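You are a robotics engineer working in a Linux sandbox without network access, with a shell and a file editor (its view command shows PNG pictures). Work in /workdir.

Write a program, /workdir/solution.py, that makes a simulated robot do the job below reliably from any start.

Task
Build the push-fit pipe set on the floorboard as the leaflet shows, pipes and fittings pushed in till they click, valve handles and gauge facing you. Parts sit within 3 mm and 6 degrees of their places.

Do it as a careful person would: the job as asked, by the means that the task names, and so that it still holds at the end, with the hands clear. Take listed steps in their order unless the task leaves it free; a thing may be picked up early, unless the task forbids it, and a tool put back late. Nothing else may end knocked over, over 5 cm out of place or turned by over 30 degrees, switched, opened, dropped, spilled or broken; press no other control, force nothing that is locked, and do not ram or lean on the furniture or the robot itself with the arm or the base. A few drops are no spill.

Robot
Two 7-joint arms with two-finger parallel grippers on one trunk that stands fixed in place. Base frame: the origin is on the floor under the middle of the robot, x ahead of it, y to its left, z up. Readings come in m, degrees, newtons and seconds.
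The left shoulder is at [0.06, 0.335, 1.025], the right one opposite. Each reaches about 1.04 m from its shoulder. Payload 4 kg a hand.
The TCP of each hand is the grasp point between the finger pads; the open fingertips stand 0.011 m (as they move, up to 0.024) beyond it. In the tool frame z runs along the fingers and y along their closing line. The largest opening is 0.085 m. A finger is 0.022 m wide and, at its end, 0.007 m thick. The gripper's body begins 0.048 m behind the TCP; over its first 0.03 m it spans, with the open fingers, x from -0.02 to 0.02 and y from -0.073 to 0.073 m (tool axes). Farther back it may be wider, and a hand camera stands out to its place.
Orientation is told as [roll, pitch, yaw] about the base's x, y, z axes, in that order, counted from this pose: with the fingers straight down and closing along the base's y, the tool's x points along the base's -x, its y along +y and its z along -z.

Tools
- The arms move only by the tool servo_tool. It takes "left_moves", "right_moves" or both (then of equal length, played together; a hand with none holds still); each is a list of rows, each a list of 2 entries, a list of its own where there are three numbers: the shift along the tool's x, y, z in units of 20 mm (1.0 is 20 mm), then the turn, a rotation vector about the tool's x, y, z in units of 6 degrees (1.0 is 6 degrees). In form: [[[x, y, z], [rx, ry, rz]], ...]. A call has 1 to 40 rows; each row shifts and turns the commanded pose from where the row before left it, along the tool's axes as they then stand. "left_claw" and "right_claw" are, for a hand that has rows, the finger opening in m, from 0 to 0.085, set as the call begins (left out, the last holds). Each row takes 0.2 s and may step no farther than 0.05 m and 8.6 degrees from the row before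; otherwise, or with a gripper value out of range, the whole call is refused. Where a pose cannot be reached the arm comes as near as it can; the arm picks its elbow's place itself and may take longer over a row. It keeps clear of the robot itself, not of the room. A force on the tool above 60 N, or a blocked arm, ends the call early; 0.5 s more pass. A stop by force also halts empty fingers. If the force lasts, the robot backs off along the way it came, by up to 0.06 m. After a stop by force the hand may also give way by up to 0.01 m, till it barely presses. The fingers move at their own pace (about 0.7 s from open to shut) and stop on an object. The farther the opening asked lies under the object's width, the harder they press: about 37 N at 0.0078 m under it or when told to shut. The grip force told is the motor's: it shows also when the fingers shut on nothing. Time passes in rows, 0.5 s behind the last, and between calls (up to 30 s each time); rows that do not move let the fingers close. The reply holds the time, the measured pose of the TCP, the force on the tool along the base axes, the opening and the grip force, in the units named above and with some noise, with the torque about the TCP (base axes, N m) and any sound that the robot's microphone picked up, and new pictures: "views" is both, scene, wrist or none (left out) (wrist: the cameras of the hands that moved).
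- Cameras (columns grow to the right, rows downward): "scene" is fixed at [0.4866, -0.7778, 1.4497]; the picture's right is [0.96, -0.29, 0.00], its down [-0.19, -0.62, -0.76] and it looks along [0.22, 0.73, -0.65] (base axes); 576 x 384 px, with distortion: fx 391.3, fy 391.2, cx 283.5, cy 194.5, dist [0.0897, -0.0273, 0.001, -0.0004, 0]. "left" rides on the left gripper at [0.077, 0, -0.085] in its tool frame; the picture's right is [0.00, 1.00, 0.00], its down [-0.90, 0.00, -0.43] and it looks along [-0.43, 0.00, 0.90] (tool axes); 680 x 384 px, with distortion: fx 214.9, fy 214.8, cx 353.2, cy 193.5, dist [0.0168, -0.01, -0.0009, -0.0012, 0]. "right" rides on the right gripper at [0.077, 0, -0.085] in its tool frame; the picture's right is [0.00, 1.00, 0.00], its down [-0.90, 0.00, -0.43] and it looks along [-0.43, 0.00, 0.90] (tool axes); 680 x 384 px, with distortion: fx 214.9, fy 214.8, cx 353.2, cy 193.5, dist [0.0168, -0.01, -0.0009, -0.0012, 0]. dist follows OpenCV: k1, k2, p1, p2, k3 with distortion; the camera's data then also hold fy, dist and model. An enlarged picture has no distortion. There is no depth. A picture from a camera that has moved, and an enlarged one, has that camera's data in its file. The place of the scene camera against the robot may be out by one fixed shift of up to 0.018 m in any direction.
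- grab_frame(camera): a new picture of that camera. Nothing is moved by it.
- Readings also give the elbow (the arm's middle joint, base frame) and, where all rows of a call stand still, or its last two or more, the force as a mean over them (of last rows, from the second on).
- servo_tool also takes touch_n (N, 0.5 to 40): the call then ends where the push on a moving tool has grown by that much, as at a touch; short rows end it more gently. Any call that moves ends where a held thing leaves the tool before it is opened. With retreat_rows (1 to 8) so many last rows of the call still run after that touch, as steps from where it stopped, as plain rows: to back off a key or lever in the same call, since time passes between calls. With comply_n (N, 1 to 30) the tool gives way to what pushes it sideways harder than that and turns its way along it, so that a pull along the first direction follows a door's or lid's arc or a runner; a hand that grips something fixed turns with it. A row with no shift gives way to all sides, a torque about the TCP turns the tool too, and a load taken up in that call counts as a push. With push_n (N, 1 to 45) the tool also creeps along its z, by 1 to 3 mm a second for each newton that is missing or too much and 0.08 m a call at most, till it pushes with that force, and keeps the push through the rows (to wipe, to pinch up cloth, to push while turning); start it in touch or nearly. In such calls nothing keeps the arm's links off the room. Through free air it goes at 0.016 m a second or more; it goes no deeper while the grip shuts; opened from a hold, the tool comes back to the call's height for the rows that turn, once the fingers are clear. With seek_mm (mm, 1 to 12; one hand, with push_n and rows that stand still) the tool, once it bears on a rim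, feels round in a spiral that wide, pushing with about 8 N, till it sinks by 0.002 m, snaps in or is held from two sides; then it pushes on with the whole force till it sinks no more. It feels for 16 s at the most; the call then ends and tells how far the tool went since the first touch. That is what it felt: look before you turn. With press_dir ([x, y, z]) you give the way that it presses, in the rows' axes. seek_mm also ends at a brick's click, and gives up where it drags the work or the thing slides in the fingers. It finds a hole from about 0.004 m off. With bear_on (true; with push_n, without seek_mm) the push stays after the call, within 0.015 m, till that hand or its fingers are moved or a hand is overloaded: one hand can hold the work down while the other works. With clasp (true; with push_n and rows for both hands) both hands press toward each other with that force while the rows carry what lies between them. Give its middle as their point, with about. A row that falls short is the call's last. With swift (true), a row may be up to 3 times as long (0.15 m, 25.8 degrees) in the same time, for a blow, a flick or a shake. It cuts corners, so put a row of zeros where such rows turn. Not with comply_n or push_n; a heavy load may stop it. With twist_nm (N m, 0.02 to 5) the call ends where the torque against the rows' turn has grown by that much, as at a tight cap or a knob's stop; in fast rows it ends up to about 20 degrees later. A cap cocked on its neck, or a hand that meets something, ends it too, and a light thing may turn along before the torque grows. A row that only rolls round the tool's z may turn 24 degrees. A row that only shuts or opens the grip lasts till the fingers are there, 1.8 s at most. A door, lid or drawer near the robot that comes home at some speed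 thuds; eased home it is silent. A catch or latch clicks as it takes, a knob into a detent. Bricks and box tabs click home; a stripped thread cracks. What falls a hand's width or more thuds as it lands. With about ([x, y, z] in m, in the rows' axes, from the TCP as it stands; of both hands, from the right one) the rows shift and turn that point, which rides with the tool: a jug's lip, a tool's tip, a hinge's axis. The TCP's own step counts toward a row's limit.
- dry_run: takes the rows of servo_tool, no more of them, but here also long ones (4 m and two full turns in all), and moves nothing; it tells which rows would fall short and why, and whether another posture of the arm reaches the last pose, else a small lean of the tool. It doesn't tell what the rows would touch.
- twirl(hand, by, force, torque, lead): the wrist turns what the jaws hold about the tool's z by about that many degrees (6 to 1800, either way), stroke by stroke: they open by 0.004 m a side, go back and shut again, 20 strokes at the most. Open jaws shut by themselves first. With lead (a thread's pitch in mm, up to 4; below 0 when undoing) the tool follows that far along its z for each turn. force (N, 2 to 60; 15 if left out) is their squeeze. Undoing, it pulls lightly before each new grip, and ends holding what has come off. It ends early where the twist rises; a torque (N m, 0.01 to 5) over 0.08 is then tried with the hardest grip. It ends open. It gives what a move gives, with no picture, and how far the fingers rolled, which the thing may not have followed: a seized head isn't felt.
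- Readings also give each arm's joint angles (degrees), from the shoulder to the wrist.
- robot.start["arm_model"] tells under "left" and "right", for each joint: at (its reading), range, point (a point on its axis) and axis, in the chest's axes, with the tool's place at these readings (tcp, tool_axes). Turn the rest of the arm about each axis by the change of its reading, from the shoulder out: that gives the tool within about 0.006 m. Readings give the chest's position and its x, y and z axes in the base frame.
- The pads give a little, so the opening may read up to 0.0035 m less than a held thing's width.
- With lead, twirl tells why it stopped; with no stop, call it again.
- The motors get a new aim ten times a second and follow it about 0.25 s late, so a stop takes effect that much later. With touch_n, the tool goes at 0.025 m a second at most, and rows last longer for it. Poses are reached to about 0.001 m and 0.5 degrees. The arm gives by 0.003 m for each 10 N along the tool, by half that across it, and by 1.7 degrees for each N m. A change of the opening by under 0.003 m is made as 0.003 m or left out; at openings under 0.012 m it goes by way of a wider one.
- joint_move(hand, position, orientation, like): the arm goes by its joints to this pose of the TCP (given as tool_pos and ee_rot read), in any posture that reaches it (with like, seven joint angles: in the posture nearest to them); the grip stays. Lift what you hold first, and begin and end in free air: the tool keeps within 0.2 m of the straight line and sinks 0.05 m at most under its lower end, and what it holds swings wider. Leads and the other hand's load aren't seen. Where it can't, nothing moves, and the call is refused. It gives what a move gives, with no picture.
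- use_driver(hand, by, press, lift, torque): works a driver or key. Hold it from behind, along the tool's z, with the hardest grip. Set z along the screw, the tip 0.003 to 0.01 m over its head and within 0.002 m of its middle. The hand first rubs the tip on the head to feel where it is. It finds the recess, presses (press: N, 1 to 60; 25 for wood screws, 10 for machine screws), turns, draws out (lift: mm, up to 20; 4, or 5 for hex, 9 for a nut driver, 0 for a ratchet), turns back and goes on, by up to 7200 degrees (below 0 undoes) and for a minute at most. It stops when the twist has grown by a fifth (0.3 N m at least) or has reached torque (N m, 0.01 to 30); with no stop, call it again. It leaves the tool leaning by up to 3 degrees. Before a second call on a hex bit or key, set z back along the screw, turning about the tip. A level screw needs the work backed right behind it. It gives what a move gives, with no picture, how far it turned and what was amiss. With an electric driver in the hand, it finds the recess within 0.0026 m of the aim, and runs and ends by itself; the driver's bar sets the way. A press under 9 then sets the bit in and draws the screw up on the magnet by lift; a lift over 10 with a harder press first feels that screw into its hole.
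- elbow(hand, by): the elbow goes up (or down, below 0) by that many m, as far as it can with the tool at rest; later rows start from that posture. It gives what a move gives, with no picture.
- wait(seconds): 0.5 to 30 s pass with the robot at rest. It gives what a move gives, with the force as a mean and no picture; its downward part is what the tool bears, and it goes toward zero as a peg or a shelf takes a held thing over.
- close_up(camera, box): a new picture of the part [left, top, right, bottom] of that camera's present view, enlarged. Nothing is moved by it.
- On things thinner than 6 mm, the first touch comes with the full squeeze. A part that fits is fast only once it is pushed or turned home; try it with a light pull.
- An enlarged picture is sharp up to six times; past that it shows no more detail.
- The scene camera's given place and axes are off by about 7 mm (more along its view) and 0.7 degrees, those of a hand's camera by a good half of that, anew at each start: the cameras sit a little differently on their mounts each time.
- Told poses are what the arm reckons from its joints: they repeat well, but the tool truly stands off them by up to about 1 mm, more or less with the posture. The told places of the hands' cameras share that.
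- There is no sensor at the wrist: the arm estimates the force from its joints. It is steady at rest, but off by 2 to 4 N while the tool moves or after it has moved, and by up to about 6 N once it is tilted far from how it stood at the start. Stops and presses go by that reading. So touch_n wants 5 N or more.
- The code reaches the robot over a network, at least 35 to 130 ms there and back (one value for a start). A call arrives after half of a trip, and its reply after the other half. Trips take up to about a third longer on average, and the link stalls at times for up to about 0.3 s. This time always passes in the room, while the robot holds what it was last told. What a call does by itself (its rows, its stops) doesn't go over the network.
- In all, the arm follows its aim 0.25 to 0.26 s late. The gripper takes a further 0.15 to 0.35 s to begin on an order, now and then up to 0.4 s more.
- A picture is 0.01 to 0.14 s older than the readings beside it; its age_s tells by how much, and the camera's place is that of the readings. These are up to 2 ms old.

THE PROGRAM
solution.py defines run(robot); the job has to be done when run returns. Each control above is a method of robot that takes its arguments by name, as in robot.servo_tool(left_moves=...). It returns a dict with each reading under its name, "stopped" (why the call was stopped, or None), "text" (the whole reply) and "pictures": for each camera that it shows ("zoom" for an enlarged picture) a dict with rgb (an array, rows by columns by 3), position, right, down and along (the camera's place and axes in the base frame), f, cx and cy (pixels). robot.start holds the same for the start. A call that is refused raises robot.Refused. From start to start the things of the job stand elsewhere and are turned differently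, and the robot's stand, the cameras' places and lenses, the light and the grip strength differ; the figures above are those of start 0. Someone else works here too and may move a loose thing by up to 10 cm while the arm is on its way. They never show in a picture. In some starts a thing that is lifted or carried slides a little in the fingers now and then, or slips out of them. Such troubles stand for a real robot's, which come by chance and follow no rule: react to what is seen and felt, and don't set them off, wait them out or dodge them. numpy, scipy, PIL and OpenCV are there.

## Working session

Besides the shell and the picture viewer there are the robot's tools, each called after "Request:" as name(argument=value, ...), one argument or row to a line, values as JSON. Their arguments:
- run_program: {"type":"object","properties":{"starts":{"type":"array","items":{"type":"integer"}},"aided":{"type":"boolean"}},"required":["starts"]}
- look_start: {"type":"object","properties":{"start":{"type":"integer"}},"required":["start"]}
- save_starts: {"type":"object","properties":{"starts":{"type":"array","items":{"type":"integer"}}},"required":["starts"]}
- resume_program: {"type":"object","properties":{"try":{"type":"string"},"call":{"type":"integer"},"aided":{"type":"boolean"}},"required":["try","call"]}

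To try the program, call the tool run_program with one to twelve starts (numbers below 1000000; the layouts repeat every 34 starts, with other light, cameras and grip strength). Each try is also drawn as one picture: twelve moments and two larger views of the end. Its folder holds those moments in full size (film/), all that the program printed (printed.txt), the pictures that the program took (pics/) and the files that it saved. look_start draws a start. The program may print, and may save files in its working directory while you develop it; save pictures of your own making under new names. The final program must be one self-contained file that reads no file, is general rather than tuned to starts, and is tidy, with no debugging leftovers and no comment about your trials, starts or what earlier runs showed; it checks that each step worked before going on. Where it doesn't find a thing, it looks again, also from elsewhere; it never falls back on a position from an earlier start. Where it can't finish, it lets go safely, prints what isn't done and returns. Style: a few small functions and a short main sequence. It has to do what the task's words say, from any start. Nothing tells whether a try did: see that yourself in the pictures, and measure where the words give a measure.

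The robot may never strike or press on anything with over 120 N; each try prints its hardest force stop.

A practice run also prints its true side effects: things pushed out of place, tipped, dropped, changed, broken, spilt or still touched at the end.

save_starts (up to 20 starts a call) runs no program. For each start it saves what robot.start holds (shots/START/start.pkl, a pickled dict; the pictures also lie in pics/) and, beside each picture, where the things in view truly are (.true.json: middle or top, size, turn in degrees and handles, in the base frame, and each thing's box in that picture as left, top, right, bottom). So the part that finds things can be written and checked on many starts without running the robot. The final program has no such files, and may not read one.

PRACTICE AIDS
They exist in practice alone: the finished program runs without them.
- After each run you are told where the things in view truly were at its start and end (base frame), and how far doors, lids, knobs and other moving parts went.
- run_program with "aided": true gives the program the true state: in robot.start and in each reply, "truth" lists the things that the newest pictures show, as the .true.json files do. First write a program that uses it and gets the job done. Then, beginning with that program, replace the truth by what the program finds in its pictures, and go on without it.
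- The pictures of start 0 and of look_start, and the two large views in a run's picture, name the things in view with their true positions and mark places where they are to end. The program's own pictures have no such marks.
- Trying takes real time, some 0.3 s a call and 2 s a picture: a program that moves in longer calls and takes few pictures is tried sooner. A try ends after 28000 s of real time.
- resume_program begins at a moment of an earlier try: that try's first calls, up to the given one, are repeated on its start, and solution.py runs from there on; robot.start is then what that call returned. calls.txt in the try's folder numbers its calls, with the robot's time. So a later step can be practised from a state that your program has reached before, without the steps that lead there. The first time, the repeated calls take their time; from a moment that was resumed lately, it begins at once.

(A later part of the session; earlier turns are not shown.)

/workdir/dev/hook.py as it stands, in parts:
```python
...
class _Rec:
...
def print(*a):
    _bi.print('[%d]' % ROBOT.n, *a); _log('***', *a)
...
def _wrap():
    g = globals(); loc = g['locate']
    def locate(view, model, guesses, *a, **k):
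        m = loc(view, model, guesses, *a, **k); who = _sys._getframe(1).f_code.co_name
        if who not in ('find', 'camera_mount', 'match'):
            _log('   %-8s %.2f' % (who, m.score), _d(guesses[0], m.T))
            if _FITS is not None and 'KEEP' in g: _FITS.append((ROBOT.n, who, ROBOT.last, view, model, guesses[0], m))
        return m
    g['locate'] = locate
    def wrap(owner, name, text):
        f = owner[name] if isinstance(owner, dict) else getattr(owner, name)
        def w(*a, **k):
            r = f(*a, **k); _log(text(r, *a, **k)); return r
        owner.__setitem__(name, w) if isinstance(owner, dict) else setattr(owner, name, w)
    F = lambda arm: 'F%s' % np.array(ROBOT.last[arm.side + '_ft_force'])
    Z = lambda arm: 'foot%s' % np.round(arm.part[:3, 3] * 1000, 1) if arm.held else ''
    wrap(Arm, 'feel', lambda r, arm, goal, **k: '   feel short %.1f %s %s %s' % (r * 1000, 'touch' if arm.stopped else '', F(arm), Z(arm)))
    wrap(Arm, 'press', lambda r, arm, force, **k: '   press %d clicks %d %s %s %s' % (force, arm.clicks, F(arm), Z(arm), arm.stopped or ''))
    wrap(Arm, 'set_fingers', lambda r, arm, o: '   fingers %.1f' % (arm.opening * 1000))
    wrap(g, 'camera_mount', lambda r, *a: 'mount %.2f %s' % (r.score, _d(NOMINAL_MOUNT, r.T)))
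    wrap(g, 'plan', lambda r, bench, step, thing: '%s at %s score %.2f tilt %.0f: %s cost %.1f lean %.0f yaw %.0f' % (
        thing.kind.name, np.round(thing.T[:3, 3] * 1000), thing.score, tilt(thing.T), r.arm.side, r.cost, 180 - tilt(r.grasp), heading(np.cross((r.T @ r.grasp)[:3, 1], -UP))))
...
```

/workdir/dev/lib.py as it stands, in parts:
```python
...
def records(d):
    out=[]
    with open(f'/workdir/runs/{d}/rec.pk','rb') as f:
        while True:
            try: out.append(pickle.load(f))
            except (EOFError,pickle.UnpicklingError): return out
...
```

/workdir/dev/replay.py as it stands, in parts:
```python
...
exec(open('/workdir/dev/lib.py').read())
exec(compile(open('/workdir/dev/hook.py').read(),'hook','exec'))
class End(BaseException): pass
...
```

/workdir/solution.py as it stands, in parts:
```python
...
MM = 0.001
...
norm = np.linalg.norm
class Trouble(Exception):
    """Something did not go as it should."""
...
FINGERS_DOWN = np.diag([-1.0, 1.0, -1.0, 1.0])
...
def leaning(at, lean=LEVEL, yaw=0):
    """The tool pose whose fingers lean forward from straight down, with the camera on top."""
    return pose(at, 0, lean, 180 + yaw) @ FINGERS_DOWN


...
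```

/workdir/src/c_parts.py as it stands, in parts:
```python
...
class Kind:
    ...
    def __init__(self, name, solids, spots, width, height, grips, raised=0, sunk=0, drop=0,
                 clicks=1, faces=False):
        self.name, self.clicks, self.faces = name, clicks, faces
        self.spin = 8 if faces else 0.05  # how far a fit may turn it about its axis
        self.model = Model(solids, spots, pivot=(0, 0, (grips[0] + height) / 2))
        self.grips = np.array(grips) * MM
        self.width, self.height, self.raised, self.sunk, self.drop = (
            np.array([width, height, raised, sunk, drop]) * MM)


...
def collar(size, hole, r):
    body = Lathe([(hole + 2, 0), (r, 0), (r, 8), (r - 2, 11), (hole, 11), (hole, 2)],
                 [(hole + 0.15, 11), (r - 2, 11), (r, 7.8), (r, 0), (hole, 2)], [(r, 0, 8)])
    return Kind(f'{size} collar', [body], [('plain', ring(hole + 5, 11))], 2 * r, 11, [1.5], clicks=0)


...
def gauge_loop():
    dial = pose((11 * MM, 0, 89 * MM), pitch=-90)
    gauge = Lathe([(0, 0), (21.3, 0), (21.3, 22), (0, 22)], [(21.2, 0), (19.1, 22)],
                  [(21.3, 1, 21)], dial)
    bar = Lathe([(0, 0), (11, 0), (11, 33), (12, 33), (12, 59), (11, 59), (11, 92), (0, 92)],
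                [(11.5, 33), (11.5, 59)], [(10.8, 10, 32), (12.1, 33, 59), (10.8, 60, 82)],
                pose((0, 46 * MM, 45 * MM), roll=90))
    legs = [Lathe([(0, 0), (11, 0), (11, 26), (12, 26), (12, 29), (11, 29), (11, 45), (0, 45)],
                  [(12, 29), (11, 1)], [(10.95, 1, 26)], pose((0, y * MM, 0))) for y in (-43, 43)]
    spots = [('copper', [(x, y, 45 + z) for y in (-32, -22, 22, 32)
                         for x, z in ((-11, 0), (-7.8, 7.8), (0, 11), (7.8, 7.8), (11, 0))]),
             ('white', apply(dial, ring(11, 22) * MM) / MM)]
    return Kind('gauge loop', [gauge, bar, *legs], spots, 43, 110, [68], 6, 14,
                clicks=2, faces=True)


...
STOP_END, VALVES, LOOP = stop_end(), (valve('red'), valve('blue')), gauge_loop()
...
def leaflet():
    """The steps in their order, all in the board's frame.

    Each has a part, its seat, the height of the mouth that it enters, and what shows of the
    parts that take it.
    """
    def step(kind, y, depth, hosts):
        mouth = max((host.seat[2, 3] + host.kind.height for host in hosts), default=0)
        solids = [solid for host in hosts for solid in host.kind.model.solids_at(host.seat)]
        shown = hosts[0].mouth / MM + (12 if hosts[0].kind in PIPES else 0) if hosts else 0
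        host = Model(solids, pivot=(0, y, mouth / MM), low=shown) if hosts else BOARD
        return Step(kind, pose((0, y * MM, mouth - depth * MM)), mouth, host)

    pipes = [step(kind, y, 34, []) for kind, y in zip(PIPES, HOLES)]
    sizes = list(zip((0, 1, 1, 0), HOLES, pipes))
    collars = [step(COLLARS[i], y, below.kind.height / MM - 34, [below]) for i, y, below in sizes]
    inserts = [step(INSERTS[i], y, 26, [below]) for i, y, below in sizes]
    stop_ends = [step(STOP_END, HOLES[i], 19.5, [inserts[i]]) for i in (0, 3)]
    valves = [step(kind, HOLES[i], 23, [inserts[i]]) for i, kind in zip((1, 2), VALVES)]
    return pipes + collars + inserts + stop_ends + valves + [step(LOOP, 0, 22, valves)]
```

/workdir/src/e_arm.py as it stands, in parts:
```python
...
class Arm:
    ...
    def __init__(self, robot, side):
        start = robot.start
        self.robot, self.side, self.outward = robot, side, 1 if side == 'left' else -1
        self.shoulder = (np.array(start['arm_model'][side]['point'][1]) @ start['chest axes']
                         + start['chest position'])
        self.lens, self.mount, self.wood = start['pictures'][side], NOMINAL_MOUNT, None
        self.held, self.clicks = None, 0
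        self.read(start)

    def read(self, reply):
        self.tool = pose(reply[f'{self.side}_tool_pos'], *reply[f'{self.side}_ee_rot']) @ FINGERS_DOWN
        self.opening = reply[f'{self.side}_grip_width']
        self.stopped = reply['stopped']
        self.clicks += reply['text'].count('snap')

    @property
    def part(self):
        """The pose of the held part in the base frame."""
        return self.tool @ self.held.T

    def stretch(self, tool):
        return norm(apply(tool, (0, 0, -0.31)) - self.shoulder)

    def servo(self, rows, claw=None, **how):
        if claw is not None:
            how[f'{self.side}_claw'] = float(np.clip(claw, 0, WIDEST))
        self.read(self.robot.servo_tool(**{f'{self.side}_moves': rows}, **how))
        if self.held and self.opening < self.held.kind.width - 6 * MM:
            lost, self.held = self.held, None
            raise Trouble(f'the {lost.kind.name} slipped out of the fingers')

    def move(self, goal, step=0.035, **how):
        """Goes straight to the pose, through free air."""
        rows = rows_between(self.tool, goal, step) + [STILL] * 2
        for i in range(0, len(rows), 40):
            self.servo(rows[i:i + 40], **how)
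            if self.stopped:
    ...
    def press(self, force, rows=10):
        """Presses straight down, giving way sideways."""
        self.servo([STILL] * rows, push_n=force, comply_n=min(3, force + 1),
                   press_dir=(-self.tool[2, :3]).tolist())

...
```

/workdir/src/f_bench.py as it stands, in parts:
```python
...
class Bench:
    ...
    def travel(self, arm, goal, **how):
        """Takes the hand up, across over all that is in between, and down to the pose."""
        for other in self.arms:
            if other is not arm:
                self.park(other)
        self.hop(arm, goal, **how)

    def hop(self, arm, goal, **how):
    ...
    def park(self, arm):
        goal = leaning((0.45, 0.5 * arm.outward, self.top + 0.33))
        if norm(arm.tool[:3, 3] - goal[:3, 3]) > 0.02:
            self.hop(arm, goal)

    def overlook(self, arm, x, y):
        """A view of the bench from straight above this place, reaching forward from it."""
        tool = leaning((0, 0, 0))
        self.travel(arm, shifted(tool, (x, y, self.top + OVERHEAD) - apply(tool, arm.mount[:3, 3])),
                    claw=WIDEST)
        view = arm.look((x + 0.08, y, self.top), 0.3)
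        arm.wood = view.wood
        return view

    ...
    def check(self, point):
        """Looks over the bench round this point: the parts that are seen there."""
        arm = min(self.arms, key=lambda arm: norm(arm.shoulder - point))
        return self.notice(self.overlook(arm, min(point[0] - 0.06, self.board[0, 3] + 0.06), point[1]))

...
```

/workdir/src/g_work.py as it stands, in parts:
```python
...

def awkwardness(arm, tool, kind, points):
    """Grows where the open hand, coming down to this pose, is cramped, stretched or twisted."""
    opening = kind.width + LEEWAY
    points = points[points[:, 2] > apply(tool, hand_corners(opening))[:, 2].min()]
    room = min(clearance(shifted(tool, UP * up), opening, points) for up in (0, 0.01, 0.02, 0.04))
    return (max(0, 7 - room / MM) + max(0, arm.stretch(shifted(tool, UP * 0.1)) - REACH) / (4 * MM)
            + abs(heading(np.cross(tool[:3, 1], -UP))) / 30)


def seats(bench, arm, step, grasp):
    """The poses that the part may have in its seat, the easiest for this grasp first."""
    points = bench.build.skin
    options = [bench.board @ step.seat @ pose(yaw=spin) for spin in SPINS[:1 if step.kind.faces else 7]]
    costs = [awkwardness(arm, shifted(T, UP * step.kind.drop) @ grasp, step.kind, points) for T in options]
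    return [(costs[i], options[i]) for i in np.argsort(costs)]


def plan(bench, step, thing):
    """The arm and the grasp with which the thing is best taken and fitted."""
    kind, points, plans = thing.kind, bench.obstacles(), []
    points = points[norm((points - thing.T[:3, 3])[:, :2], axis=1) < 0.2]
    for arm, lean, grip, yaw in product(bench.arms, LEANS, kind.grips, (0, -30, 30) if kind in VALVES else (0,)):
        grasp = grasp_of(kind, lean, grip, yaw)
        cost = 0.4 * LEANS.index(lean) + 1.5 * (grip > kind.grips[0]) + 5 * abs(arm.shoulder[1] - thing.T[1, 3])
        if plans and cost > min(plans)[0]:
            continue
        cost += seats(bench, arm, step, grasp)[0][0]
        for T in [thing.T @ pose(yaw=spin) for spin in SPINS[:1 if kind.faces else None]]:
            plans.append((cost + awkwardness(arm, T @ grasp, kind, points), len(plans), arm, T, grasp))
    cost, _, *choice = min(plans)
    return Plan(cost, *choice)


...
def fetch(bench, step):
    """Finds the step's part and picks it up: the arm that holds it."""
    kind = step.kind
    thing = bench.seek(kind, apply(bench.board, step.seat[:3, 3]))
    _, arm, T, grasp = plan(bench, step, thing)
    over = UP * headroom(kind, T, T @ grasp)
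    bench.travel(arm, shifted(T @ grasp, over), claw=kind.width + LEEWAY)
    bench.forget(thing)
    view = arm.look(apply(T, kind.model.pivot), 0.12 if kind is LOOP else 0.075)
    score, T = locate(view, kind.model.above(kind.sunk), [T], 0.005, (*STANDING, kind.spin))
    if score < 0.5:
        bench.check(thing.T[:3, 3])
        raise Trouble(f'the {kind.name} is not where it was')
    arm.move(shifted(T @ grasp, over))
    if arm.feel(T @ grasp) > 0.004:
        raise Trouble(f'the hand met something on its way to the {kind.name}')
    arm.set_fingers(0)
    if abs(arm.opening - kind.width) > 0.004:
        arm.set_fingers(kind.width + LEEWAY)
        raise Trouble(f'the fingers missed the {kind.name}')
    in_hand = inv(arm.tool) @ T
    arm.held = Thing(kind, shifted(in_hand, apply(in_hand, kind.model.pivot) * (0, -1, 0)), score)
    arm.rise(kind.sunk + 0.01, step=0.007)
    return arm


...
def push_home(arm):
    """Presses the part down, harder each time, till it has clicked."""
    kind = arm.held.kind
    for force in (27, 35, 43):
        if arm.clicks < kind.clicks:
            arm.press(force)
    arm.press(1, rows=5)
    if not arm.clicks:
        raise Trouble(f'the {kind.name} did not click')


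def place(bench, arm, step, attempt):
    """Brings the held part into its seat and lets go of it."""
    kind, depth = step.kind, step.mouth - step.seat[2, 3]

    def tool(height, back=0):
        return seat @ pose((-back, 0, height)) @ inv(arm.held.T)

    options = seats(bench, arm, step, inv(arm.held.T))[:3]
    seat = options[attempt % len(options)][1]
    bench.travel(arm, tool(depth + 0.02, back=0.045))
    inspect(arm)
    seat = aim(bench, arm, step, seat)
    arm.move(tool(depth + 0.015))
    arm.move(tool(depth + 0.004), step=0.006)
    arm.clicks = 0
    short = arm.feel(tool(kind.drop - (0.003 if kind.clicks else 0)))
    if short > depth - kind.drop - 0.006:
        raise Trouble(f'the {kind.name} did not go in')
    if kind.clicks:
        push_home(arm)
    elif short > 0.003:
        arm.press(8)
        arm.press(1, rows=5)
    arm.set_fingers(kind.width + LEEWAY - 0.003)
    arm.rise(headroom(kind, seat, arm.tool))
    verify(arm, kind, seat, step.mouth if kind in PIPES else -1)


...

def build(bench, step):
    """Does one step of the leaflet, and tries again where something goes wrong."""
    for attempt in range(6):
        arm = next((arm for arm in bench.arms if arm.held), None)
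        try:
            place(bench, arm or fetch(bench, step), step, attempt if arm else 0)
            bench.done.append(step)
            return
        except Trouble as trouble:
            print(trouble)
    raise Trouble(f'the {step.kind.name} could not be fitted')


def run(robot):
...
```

```bash
cd /workdir; sed -n '/thin insert/,$p' runs/020_start4/log.txt | cut -c1-110 | tail -62; echo; sed -n '/wide collar/,$p' runs/020_start0/log.txt | cut -c1-110 | grep -v -e fingers -e 'feel short 0' | head -14;  tail -24 runs/020_start0/log.txt; python3 - <<'E'
exec(open('/workdir/dev/lib.py').read())
R=records('020_start0')
for i in list(range(174,177))+list(range(266,272)):
    n,k,r=R[i]; s='left' if 'left_moves' in k else 'right'; print(i,n,r.get(s+'_tool_pos'),r.get(s+'_ee_rot'),r.get(s+'_joint angles'),[l[:200] for l in r['text'].split('\n') if not l.startswith(('left_','right_','clock','chest'))])
E
```

```text
 285    aim      0.88 d[-0.2  0.  -0.1] r[-0.  0. -0.]
 288    feel short 0.1  F[3.  0.9 2.7] foot[ 704.7 -147.7  833.7]
 289    fingers 27.5
 291    verify   0.99 d[ 0.4 -0.2 -0.7] r[ 0.  -0.1 -0. ]
 295 stop end at [ 704. -448.  740.] score 0.83 tilt 1: right cost 1.0 lean 35 yaw 0
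 298    fetch    0.83 d[-0.5 -0.  -0.2] r[0.1 0.5 0. ]
 300    feel short 1.1  F[-1.2 -1.2  2.3] 
 301    fingers 27.2
 306    inspect  0.85 d[-0.4 -0.1  0. ] r[-0.2  0.5  0. ]
 307    aim      0.88 d[-0.6  0.2  0. ] r[ 0. -0.  0.]
 310    feel short 3.5  F[-2.4 -2.2  7.7] foot[705.1  88.2 835.7]
 311    press 27 clicks 1 F[-3.1 -3.6 25.7] foot[704.8  88.1 834.3] 
 312    press 1 clicks 1 F[2.5 1.5 2.2] foot[704.5  87.7 834.3] 
 313    fingers 41.2
 315    verify   0.74 d[ 0.3 -0.  -0.4] r[-0.  -0.1 -0. ]
 318 stop end at [ 551. -436.  740.] score 0.84 tilt 1: right cost 0.5 lean 25 yaw -0
 320    fetch    0.74 d[-0.9 -0.3 -0.1] r[-0.2  0.9 -0. ]
 322    feel short 0.6  F[-1.1 -0.8  1.5] 
 323    fingers 27.5
 328    inspect  0.82 d[-0.1 -0.  -0.1] r[ 0.1  0.  -0. ]
 329    aim      0.99 d[ 0.  -0.2 -0. ] r[-0. -0. -0.]
 332    feel short 3.4  F[-2.  -0.7  5.1] foot[ 705.1 -147.9  835.7]
 333    press 27 clicks 1 F[-2.7 -1.8 25.8] foot[ 705.6 -147.8  832. ] 
 334    press 1 clicks 1 F[3.4 0.1 2.8] foot[ 705.1 -147.9  831.9] 
 335    fingers 40.3
 337    verify   0.79 d[-0.7  0.2 -0.8] r[-0.   0.5  0. ]
 340 red valve at [ 706. -316.  740.] score 0.79 tilt 0: right cost 0.5 lean 25 yaw 13
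 343    fetch    0.87 d[-0.2 -0.6  0.3] r[-0.2 -0.1 -0.1]
 345    feel short 0.7  F[-0.1 -0.4  1.9] 
 346    fingers 34.7
 351    inspect  0.79 d[-0.3  0.   0. ] r[-0.   0.1  0.4]
 352    aim      0.99 d[-0.1 -0.2 -0. ] r[-0. -0. -0.]
 355    feel short 3.6  F[-3.2 -1.6  6.6] foot[705.4  13.2 856.4]
 356    press 27 clicks 1 F[-4.2 -2.1 25.3] foot[705.6  13.4 855. ] 
 357    press 1 clicks 1 F[2.  0.9 2.3] foot[705.1  13.3 855.1] 
 358    fingers 48.8
 360    verify   0.86 d[-0.1 -0.  -0.8] r[ 0.1 -0.  -0.6]
 364 blue valve at [ 744. -253.  740.] score 0.81 tilt 0: right cost 0.8 lean 25 yaw 11
 367    fetch    0.88 d[-0.1 -0.3  0.2] r[-0.1 -0.1  0. ]
 369    feel short 0.8  F[-0.4 -1.6  0.7] 
 370    fingers 34.7
 375    inspect  0.79 d[-0.1  0.1 -0.1] r[ 0.1  0.  -0.3]
 376    aim      0.98 d[ 0.  -0.6 -0.1] r[-0. -0. -0.]
 379    feel short 3.5  F[-2.1 -3.6  7.5] foot[705.1 -73.2 856.2]
 380    press 27 clicks 1 F[-4.1 -3.7 25.1] foot[705.7 -72.9 854.8] 
 381    press 1 clicks 1 F[ 2.8 -1.5  1.8] foot[705.1 -73.  854.9] 
 382    fingers 48.8
 384    verify   0.87 d[-0.5  0.7 -0.7] r[0.1 0.1 0.1]
 388 gauge loop at [ 825. -330.  746.] score 0.82 tilt 0: right cost 0.4 lean 35 yaw -0
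 390    fetch    0.84 d[-0.3  0.2  0.8] r[0.  0.1 0.1]
 392    feel short 1.0  F[-0.6 -1.6  3.1] 
 393    fingers 42.8
 398    inspect  0.76 d[1.  0.  0.5] r[ 0.  -0.6  0.1]
 399    aim      0.83 d[-0.3 -0.4 -0.6] r[-0. -0.  0.]
 402    feel short 5.5  F[-2.3 -2.7  7.4] foot[706.4 -29.7 907.7]
 403    press 27 clicks 1 F[-3.6 -4.  24.6] foot[708.4 -29.3 906.5] 
 404    press 35 clicks 1 F[-2.7 -2.6 27.9] foot[708.9 -28.8 893.9] 
 405    press 43 clicks 1 F[-3.5 -3.5 41.8] foot[712.7 -28.5 892. ] 
 406    press 1 clicks 1 F[3.5 0.5 1.9] foot[711.5 -28.6 892.2] 
 407    fingers 56.3
 409    verify   0.87 d[ 0.3 -0.   0.8] r[-0.1 -0.3 -0.1]
 411 *** cpu 62 s

 146 wide collar at [ 597. -188.  740.] score 0.69 tilt 0: right cost 2.8 lean 55 yaw 0
 149    fetch    0.90 d[-0.4 -0.3  0.4] r[-0.   0.1 -0. ]
 157    inspect  0.74 d[ 0.2  0.  -0.4] r[ 0.  -0.6 -0. ]
 158    aim      0.56 d[0.  0.2 0. ] r[-0.  0. -0.]
 164    verify   0.61 d[-0.6  0.5  0.1] r[0.  0.2 0. ]
 168 wide collar at [571. 299. 739.] score 0.76 tilt 0: left cost 1.8 lean 55 yaw -0
 171    fetch    0.87 d[-0.3 -0.3  0.8] r[-0.  -0.1 -0. ]
 196 wide collar at [569. 300. 739.] score 0.71 tilt 0: left cost 1.8 lean 55 yaw 0
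 199    fetch    0.87 d[-0.7 -0.6  0.6] r[-0.1 -0.1 -0. ]
 207    inspect  0.75 d[ 0.6  0.1 -0.3] r[-0.  -0.5 -0. ]
 208    aim      0.65 d[ 0.  -0.3  0. ] r[ 0. -0.  0.]
 214    verify   0.61 d[ 0.4 -0.   0. ] r[0.  0.1 0. ]
 218 thin collar at [ 662. -388.  740.] score 0.66 tilt 0: right cost 0.8 lean 25 yaw 0
 221    fetch    0.83 d[-0.5 -0.3  0.2] r[-0.   0.2  0. ]
 243    fetch    0.86 d[-0.7 -0.1  0.2] r[-0.   0.3 -0. ]
 245    feel short 0.5  F[ 0.4  1.4 -0.3] 
 246    fingers 14.5
 251    inspect  0.61 d[ 0.1 -0.2 -0.5] r[-0.1 -0.3 -0. ]
 252    aim      0.97 d[-0.1 -0.3  0. ] r[-0.  0. -0.]
 255    feel short 0.8  F[-0.9  1.   0.6] foot[704.6  87.8 832.9]
 256    fingers 27.5
 258    verify   0.95 d[-0.3  0.   0.5] r[0.  0.3 0. ]
 261 wide insert at [698. 197. 748.] score 0.99 tilt 0: left cost 0.7 lean 25 yaw -0
 264    fetch    0.93 d[-0.5 -0.1  0.4] r[-0.   0.3  0. ]
 266    feel short 1.5  F[-0.8  1.9 -0.7] 
 267    fingers 21.3
 270 *** the left arm does not reach [0.66 0.01 0.94]
 271 *** the left arm does not reach [0.66 0.   0.94]
 274    inspect  0.75 d[-0.1  0.1 -0. ] r[ 0.3 -0.1 -0. ]
 275    aim      0.98 d[0.7 0.1 0.1] r[-0. -0.  0.]
 276 *** the left arm does not reach [0.7  0.01 0.94]
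 278 *** the left arm does not reach [0.66 0.01 0.94]
 280 *** the left arm does not reach [0.66 0.   0.94]
 283    inspect  0.74 d[ 0.   0.1 -0. ] r[ 0.2  0.  -0. ]
 284    aim      0.96 d[ 0.1 -0.2  0.1] r[ 0.  0. -0.]
 285 *** the left arm does not reach [0.7  0.01 0.94]
 285 *** the wide insert could not be fitted
 287 *** cpu 59 s
174 servo_tool [0.563, 0.2991, 0.7627] [0.2, 55.2, -179.6] [12.0, 60.6, 6.3, 141.2, -4.3, -76.2, -8.8] ["left joints allow a turn about the tool's z of: [300.0, -290.0]"]
175 servo_tool [0.5631, 0.2987, 0.7722] [0.2, 55.2, -179.6] [12.0, 58.6, 6.4, 141.7, -4.2, -74.7, -8.6] ["left joints allow a turn about the tool's z of: [300.0, -290.0]"]
176 servo_tool [0.562, 0.2988, 0.8792] [0.2, 55.3, -179.6] [12.6, 34.9, 7.5, 143.7, -3.6, -53.4, -5.3] ["left joints allow a turn about the tool's z of: [300.0, -280.0]", 'stopped in row 6 (left hand): the held thing left the tool; the commanded pose is now the measured one']
266 servo_tool [0.6955, 0.1955, 0.7934] [0.1, 24.7, 179.9] [162.2, -62.4, 123.0, 91.2, 85.9, 49.6, -72.5] ["left joints allow a turn about the tool's z of: [240.0, -110.0]"]
267 servo_tool [0.6955, 0.196, 0.7938] [0.1, 24.7, 180.0] [162.1, -62.3, 123.0, 91.3, 85.9, 49.6, -72.5] ["left joints allow a turn about the tool's z of: [240.0, -110.0]"]
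268 servo_tool [0.6959, 0.1964, 0.8137] [0.1, 24.7, 180.0] [161.5, -60.9, 121.3, 90.7, 83.5, 51.1, -70.3] ["left joints allow a turn about the tool's z of: [240.0, -120.0]"]
269 servo_tool [0.6962, 0.1964, 0.9417] [0.0, 24.4, 179.9] [159.0, -52.6, 111.2, 82.8, 69.9, 63.2, -56.9] ["left joints allow a turn about the tool's z of: [230.0, -140.0]"]
270 servo_tool [0.665, 0.0484, 0.9433] [0.6, 25.0, -179.6] [175.2, -65.1, 94.0, 77.0, 88.6, 83.8, -73.0] ['left hand out of reach, approached as far as the arm can: row 5 (row 5: joint 1 at its end (1 is at the shoulder); short by 0.005 m and 0.0 degrees)', "left joints allow a turn about the tool's z of: [240.0, -100.0]"]
271 servo_tool [0.665, 0.0487, 0.9429] [0.6, 25.1, -179.6] [175.1, -65.1, 94.0, 77.2, 88.6, 83.6, -73.0] ['left hand out of reach, approached as far as the arm can: row 1 (row 1: joint 1 at its end (1 is at the shoulder); short by 0.016 m and 5.0 degrees)', "left joints allow a turn about the tool's z of: [240.0, -100.0]"]
```

View /workdir/runs/020_start4/film.png

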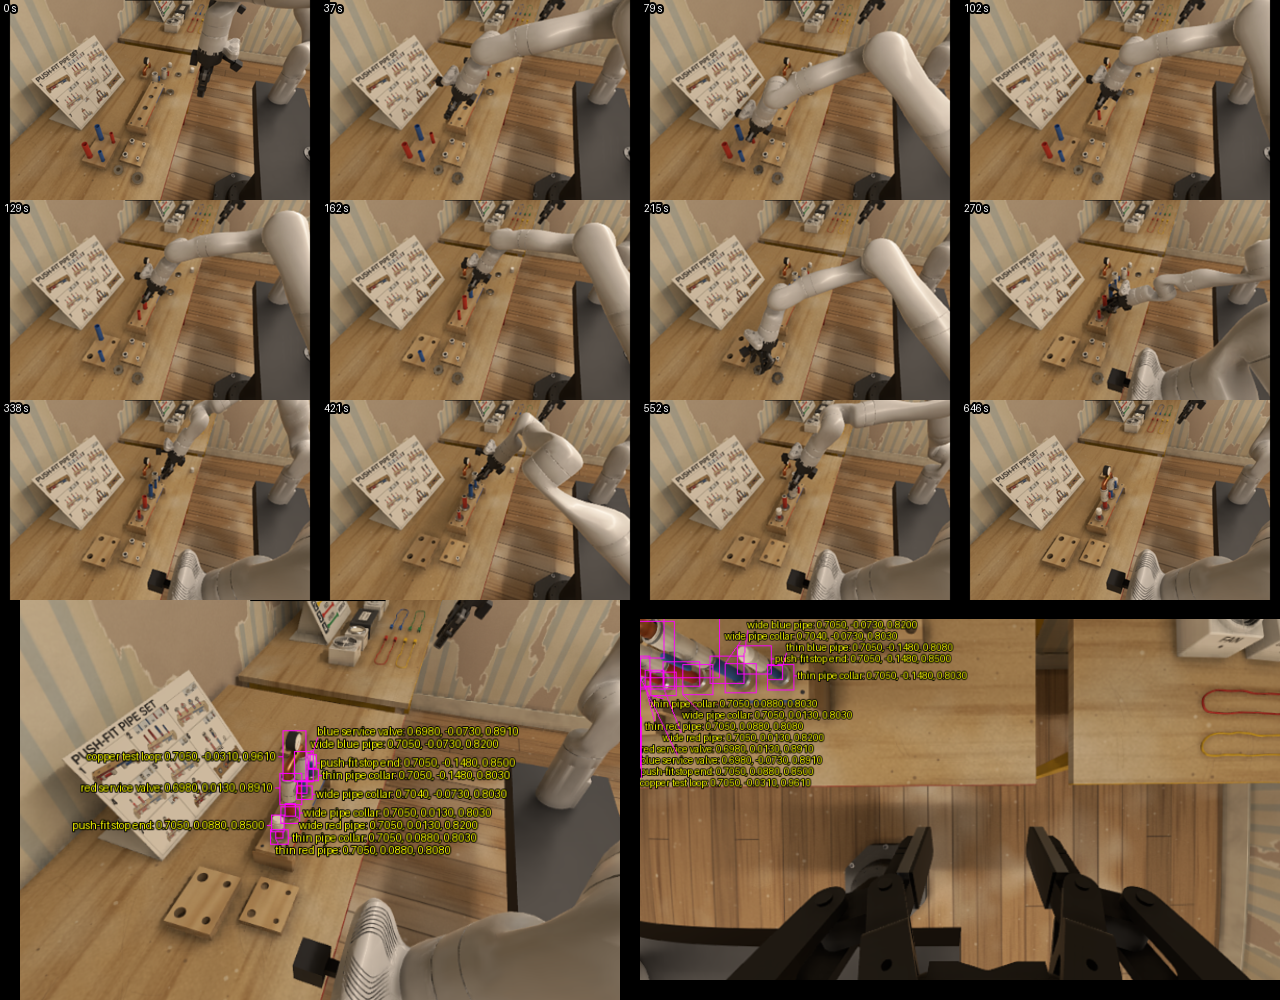

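```bash
cd /workdir && python3 - <<'E'
exec(open('/workdir/dev/lib.py').read())
for d in ('020_start0','020_start4'):
    R=records(d); last={}
    for i,(n,k,r) in enumerate(R):
        for s in ('left','right'):
            if s+'_moves' in k:
                q=np.array(r[s+'_joint angles']); 
                if s not in last or abs(q[2]-last[s][2])>25: print(d,i,s,np.round(r[s+'_tool_pos'],2),np.round(r[s+'_ee_rot']).astype(int),q.round().astype(int),np.round(r[s+'_elbow'],2)); last[s]=q
    print('force',max(r.get('left_finger_force',0) for n,k,r in R),max(r.get('right_finger_force',0) for n,k,r in R))
E
```

```text
020_start0 1 left [0.53 0.13 1.01] [   0    0 -180] [ 27  29   7  75  -3  77 -21] [0.24 0.24 1.39]
020_start0 6 right [ 0.39 -0.24  1.11] [  0   0 180] [-23   7 -43  90   5  85 -20] [ 0.1  -0.36  1.44]
020_start0 24 left [0.45 0.5  1.07] [   0   25 -180] [  6   1  40 107 -18  53  43] [0.07 0.34 1.45]
020_start0 29 right [ 0.69 -0.23  0.96] [  0  25 180] [  3  34 -15  83  21  41 -26] [ 0.3  -0.32  1.37]
020_start0 103 left [0.77 0.32 0.88] [   0   36 -180] [  7  44  10  87 -23  15  18] [0.35 0.3  1.33]
020_start0 110 left [ 0.65 -0.15  0.97] [  0  35 180] [ 65  54  42  53 -11  54 -40] [0.21 0.02 1.27]
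020_start0 125 left [0.7  0.36 0.81] [   0   25 -180] [  3  45  10  92 -26  20  26] [0.36 0.32 1.32]
020_start0 147 right [ 0.59 -0.19  0.89] [  0  55 179] [ 64  44  52 134   7 -35 -45] [ 0.2  -0.07  1.32]
020_start0 177 left [0.53 0.39 0.95] [  0  25 180] [-34  16 -30 115  12  26  -3] [0.15 0.4  1.43]
020_start0 185 left [0.45 0.5  1.07] [   0   25 -180] [-30   1   4 106 -18  52  42] [0.07 0.34 1.44]
020_start0 186 right [ 0.53 -0.45  0.96] [  0  25 180] [  0  16  24 113 -30  32  44] [ 0.18 -0.34  1.43]
020_start0 194 right [ 0.45 -0.5   1.07] [   0   25 -180] [ 20   0  55 108 -17  53  42] [ 0.07 -0.34  1.45]
020_start0 205 left [ 0.65 -0.07  0.92] [  0  55 180] [ 86  67  73  91 -60  19  -7] [ 0.1  -0.06  1.18]
020_start0 216 left [0.45 0.5  1.07] [   0   25 -180] [ 80   1 117 108 -20  53  47] [0.08 0.32 1.44]
020_start0 220 right [ 0.66 -0.39  0.79] [   0   25 -180] [  8  46  24 102 -66  21  65] [ 0.36 -0.29  1.32]
020_start0 238 right [ 0.45 -0.5   1.07] [   0   25 -180] [ 26   0  61 107 -18  53  43] [ 0.07 -0.33  1.45]
020_start0 272 left [0.66 0.03 0.94] [  0  25 165] [174 -66  91  79  88  80 -59] [0.44 0.36 1.2 ]
020_start0 287 left [0.45 0.5  1.07] [  0  25 180] [ 97 -63  51 107  66  95 -39] [0.11 0.7  1.22]
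force 37.4 37.0
020_start4 1 left [0.45 0.09 1.07] [   0    0 -180] [ 38  20  10  77  -4  83 -28] [0.18 0.25 1.42]
020_start4 6 right [ 0.46 -0.3   1.09] [  0   0 180] [-23  15 -36  84   9  84 -14] [ 0.15 -0.38  1.43]
020_start4 24 left [0.45 0.5  1.07] [  0  25 180] [ 14   0  48 107 -18  53  42] [0.07 0.34 1.45]
020_start4 33 right [ 0.45 -0.5   1.07] [  0  25 180] [-33   1   1 106 -18  53  42] [ 0.07 -0.34  1.45]
020_start4 103 left [0.77 0.32 0.87] [   0   36 -180] [ 10  44  14  87 -32  16  25] [0.35 0.29 1.33]
020_start4 110 left [ 0.66 -0.15  0.98] [   0   35 -180] [ 66  56  49  51 -19  57 -37] [0.21 0.01 1.26]
020_start4 139 left [0.7  0.09 0.82] [  0  25 165] [ 33  49  21  82 -28  28  14] [0.33 0.16 1.3 ]
020_start4 147 right [ 0.62 -0.2   0.89] [   0   55 -180] [ 66  54  65 129  27 -38 -69] [ 0.21 -0.02  1.27]
020_start4 166 right [ 0.45 -0.5   1.07] [  0  25 180] [-41   1  -8 106 -17  52  41] [ 0.06 -0.34  1.44]
020_start4 169 left [0.61 0.34 0.81] [  0  55 150] [-61  72 -60 122 -10 -22  84] [0.25 0.68 1.16]
020_start4 188 left [0.45 0.5  1.07] [   0   25 -180] [ -89   52 -116  105 -123  -78  150] [0.05 0.66 1.29]
020_start4 211 left [0.55 0.2  0.96] [   0   25 -180] [ -28   42  -78  107 -109  -62  103] [0.3  0.47 1.34]
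020_start4 283 left [ 0.65 -0.15  0.92] [  0  45 180] [ 30  62 -53  66 -84 -71  84] [0.38 0.15 1.22]
020_start4 293 left [0.45 0.5  1.07] [  0  25 180] [ -90   50 -115  105 -123  -76  152] [0.05 0.65 1.3 ]
020_start4 304 right [0.65 0.09 0.93] [   0   35 -180] [ 62  49  34  69  -3  40 -42] [ 0.22 -0.05  1.3 ]
020_start4 319 right [ 0.55 -0.44  0.81] [  0  26 180] [-25  35 -11 120 -52   2  68] [ 0.27 -0.43  1.37]
020_start4 325 right [ 0.55 -0.44  0.93] [   0   24 -180] [  1  20  24 113 -34  29  47] [ 0.21 -0.33  1.42]
020_start4 411 right [ 0.45 -0.5   1.07] [  0  25 180] [ 25  -1  58 108 -16  53  41] [ 0.06 -0.34  1.45]
force 32.4 32.6
```

```bash
cd /workdir && python3 - <<'E'
s=open('src/c_parts.py').read()
s=s.replace("""6, 14,
                clicks=2, faces=True)""","6, 14, faces=True)").replace("clicks=1, faces","clicks=True, faces").replace("clicks=0","clicks=False").replace("step(LOOP, 0, 22, valves)","step(LOOP, 0, 21.5, valves)")
open('src/c_parts.py','w').write(s)
s=open('src/e_arm.py').read()
s=s.replace("""        self.stopped = reply['stopped']
        self.clicks += reply['text'].count('snap')
""","""        self.joints, self.stopped = reply[f'{self.side}_joint angles'], reply['stopped']
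        self.clicked |= 'snap' in reply['text']
""").replace("self.held, self.clicks = None, 0","self.held, self.clicked = None, False")
s=s.replace("""    def stretch(self, tool):""","""    @property
    def wound_up(self):
        return min(self.joints[1], self.joints[5]) < 5 or max(np.abs(self.joints[::2])) > 90

    def unwind(self):
        \"\"\"Takes the plain posture, with the elbow up, where the tool stands.\"\"\"
        angles = Rotation.from_matrix((self.tool @ FINGERS_DOWN)[:3, :3]).as_euler('xyz', degrees=True)
        try:
            self.read(self.robot.joint_move(hand=self.side, position=self.tool[:3, 3].tolist(),
                                            orientation=angles.tolist(), like=[0, 20, 0, 95, 0, 40, 0]))
        except self.robot.Refused as refusal:
            print(f'the {self.side} arm keeps its posture: {refusal}')

    def stretch(self, tool):""")
open('src/e_arm.py','w').write(s)
s=open('src/f_bench.py').read()
s=s.replace("""        goal = leaning((0.45, 0.5 * arm.outward, self.top + 0.33))
        if norm(arm.tool[:3, 3] - goal[:3, 3]) > 0.02:
            self.hop(arm, goal)
""","""        goal = leaning((0.6, 0.42 * arm.outward, self.top + 0.32))
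        if norm(arm.tool[:3, 3] - goal[:3, 3]) > 0.02:
            self.hop(arm, goal)
            if arm.wound_up:
                arm.unwind()
""")
s=s.replace("""        tool = leaning((0, 0, 0))
        self.travel""","""        if arm.wound_up:
            self.park(arm)
        tool = leaning((0, 0, 0))
        self.travel""")
open('src/f_bench.py','w').write(s)
s=open('src/g_work.py').read()
s=s.replace("""    kind = arm.held.kind
    for force in (27, 35, 43):
        if arm.clicks < kind.clicks:
            arm.press(force)
    arm.press(1, rows=5)
    if not arm.clicks:
        raise Trouble(f'the {kind.name} did not click')""","""    for force in (26, 32, 40):
        if not arm.clicked:
            arm.press(force)
    arm.press(1, rows=5)
    if not arm.clicked:
        raise Trouble(f'the {arm.held.kind.name} did not click')""").replace("arm.clicks = 0","arm.clicked = False")
s=s.replace("def awkwardness(arm, tool, kind, points):","def awkwardness(arm, tool, kind, points, margin):").replace("max(0, 7 - room / MM)","max(0, margin - room) / MM").replace("step.kind, points) for T","step.kind, points, 0.004) for T").replace("T @ grasp, kind, points)","T @ grasp, kind, points, 0.007)")
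s=s.replace("""        arm = next((arm for arm in bench.arms if arm.held), None)
        try:
            place(bench, arm or fetch(bench, step), step, attempt if arm else 0)
            bench.done.append(step)
            return
        except Trouble as trouble:
            print(trouble)
""","""        arm = next((arm for arm in bench.arms if arm.held), None)
        try:
            if attempt:
                recover(bench)
            place(bench, arm or fetch(bench, step), step, attempt if arm else 0)
            bench.done.append(step)
            return
        except Trouble as trouble:
            print(trouble)
""").replace("""def build(bench, step):""","""def recover(bench):
    \"\"\"After trouble, an empty hand looks at where it was, and a full one straightens up.\"\"\"
    arm = bench.busy
    if not arm.held:
        bench.check(arm.tool[:3, 3])
    elif arm.wound_up:
        bench.park(arm)


def build(bench, step):""").replace("""        bench.check(thing.T[:3, 3])
""","")
open('src/g_work.py','w').write(s)
s=open('src/f_bench.py').read()
s=s.replace("""                self.park(other)
        self.hop""","""                self.park(other)
        self.busy = arm
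        self.hop""")
open('src/f_bench.py','w').write(s)
s=open('dev/hook.py').read()
s=s.replace("arm.clicks","arm.clicked").replace("""    wrap(g, 'camera_mount'""","""    wrap(Arm, 'unwind', lambda r, arm: '   unwind %s' % np.round(arm.joints))
    wrap(g, 'camera_mount'""")
open('dev/hook.py','w').write(s)
E
cat src/*.py dev/hook.py > solution.py; python3 -c "
exec(open('solution.py').read())"
```

```text
(no output)
```

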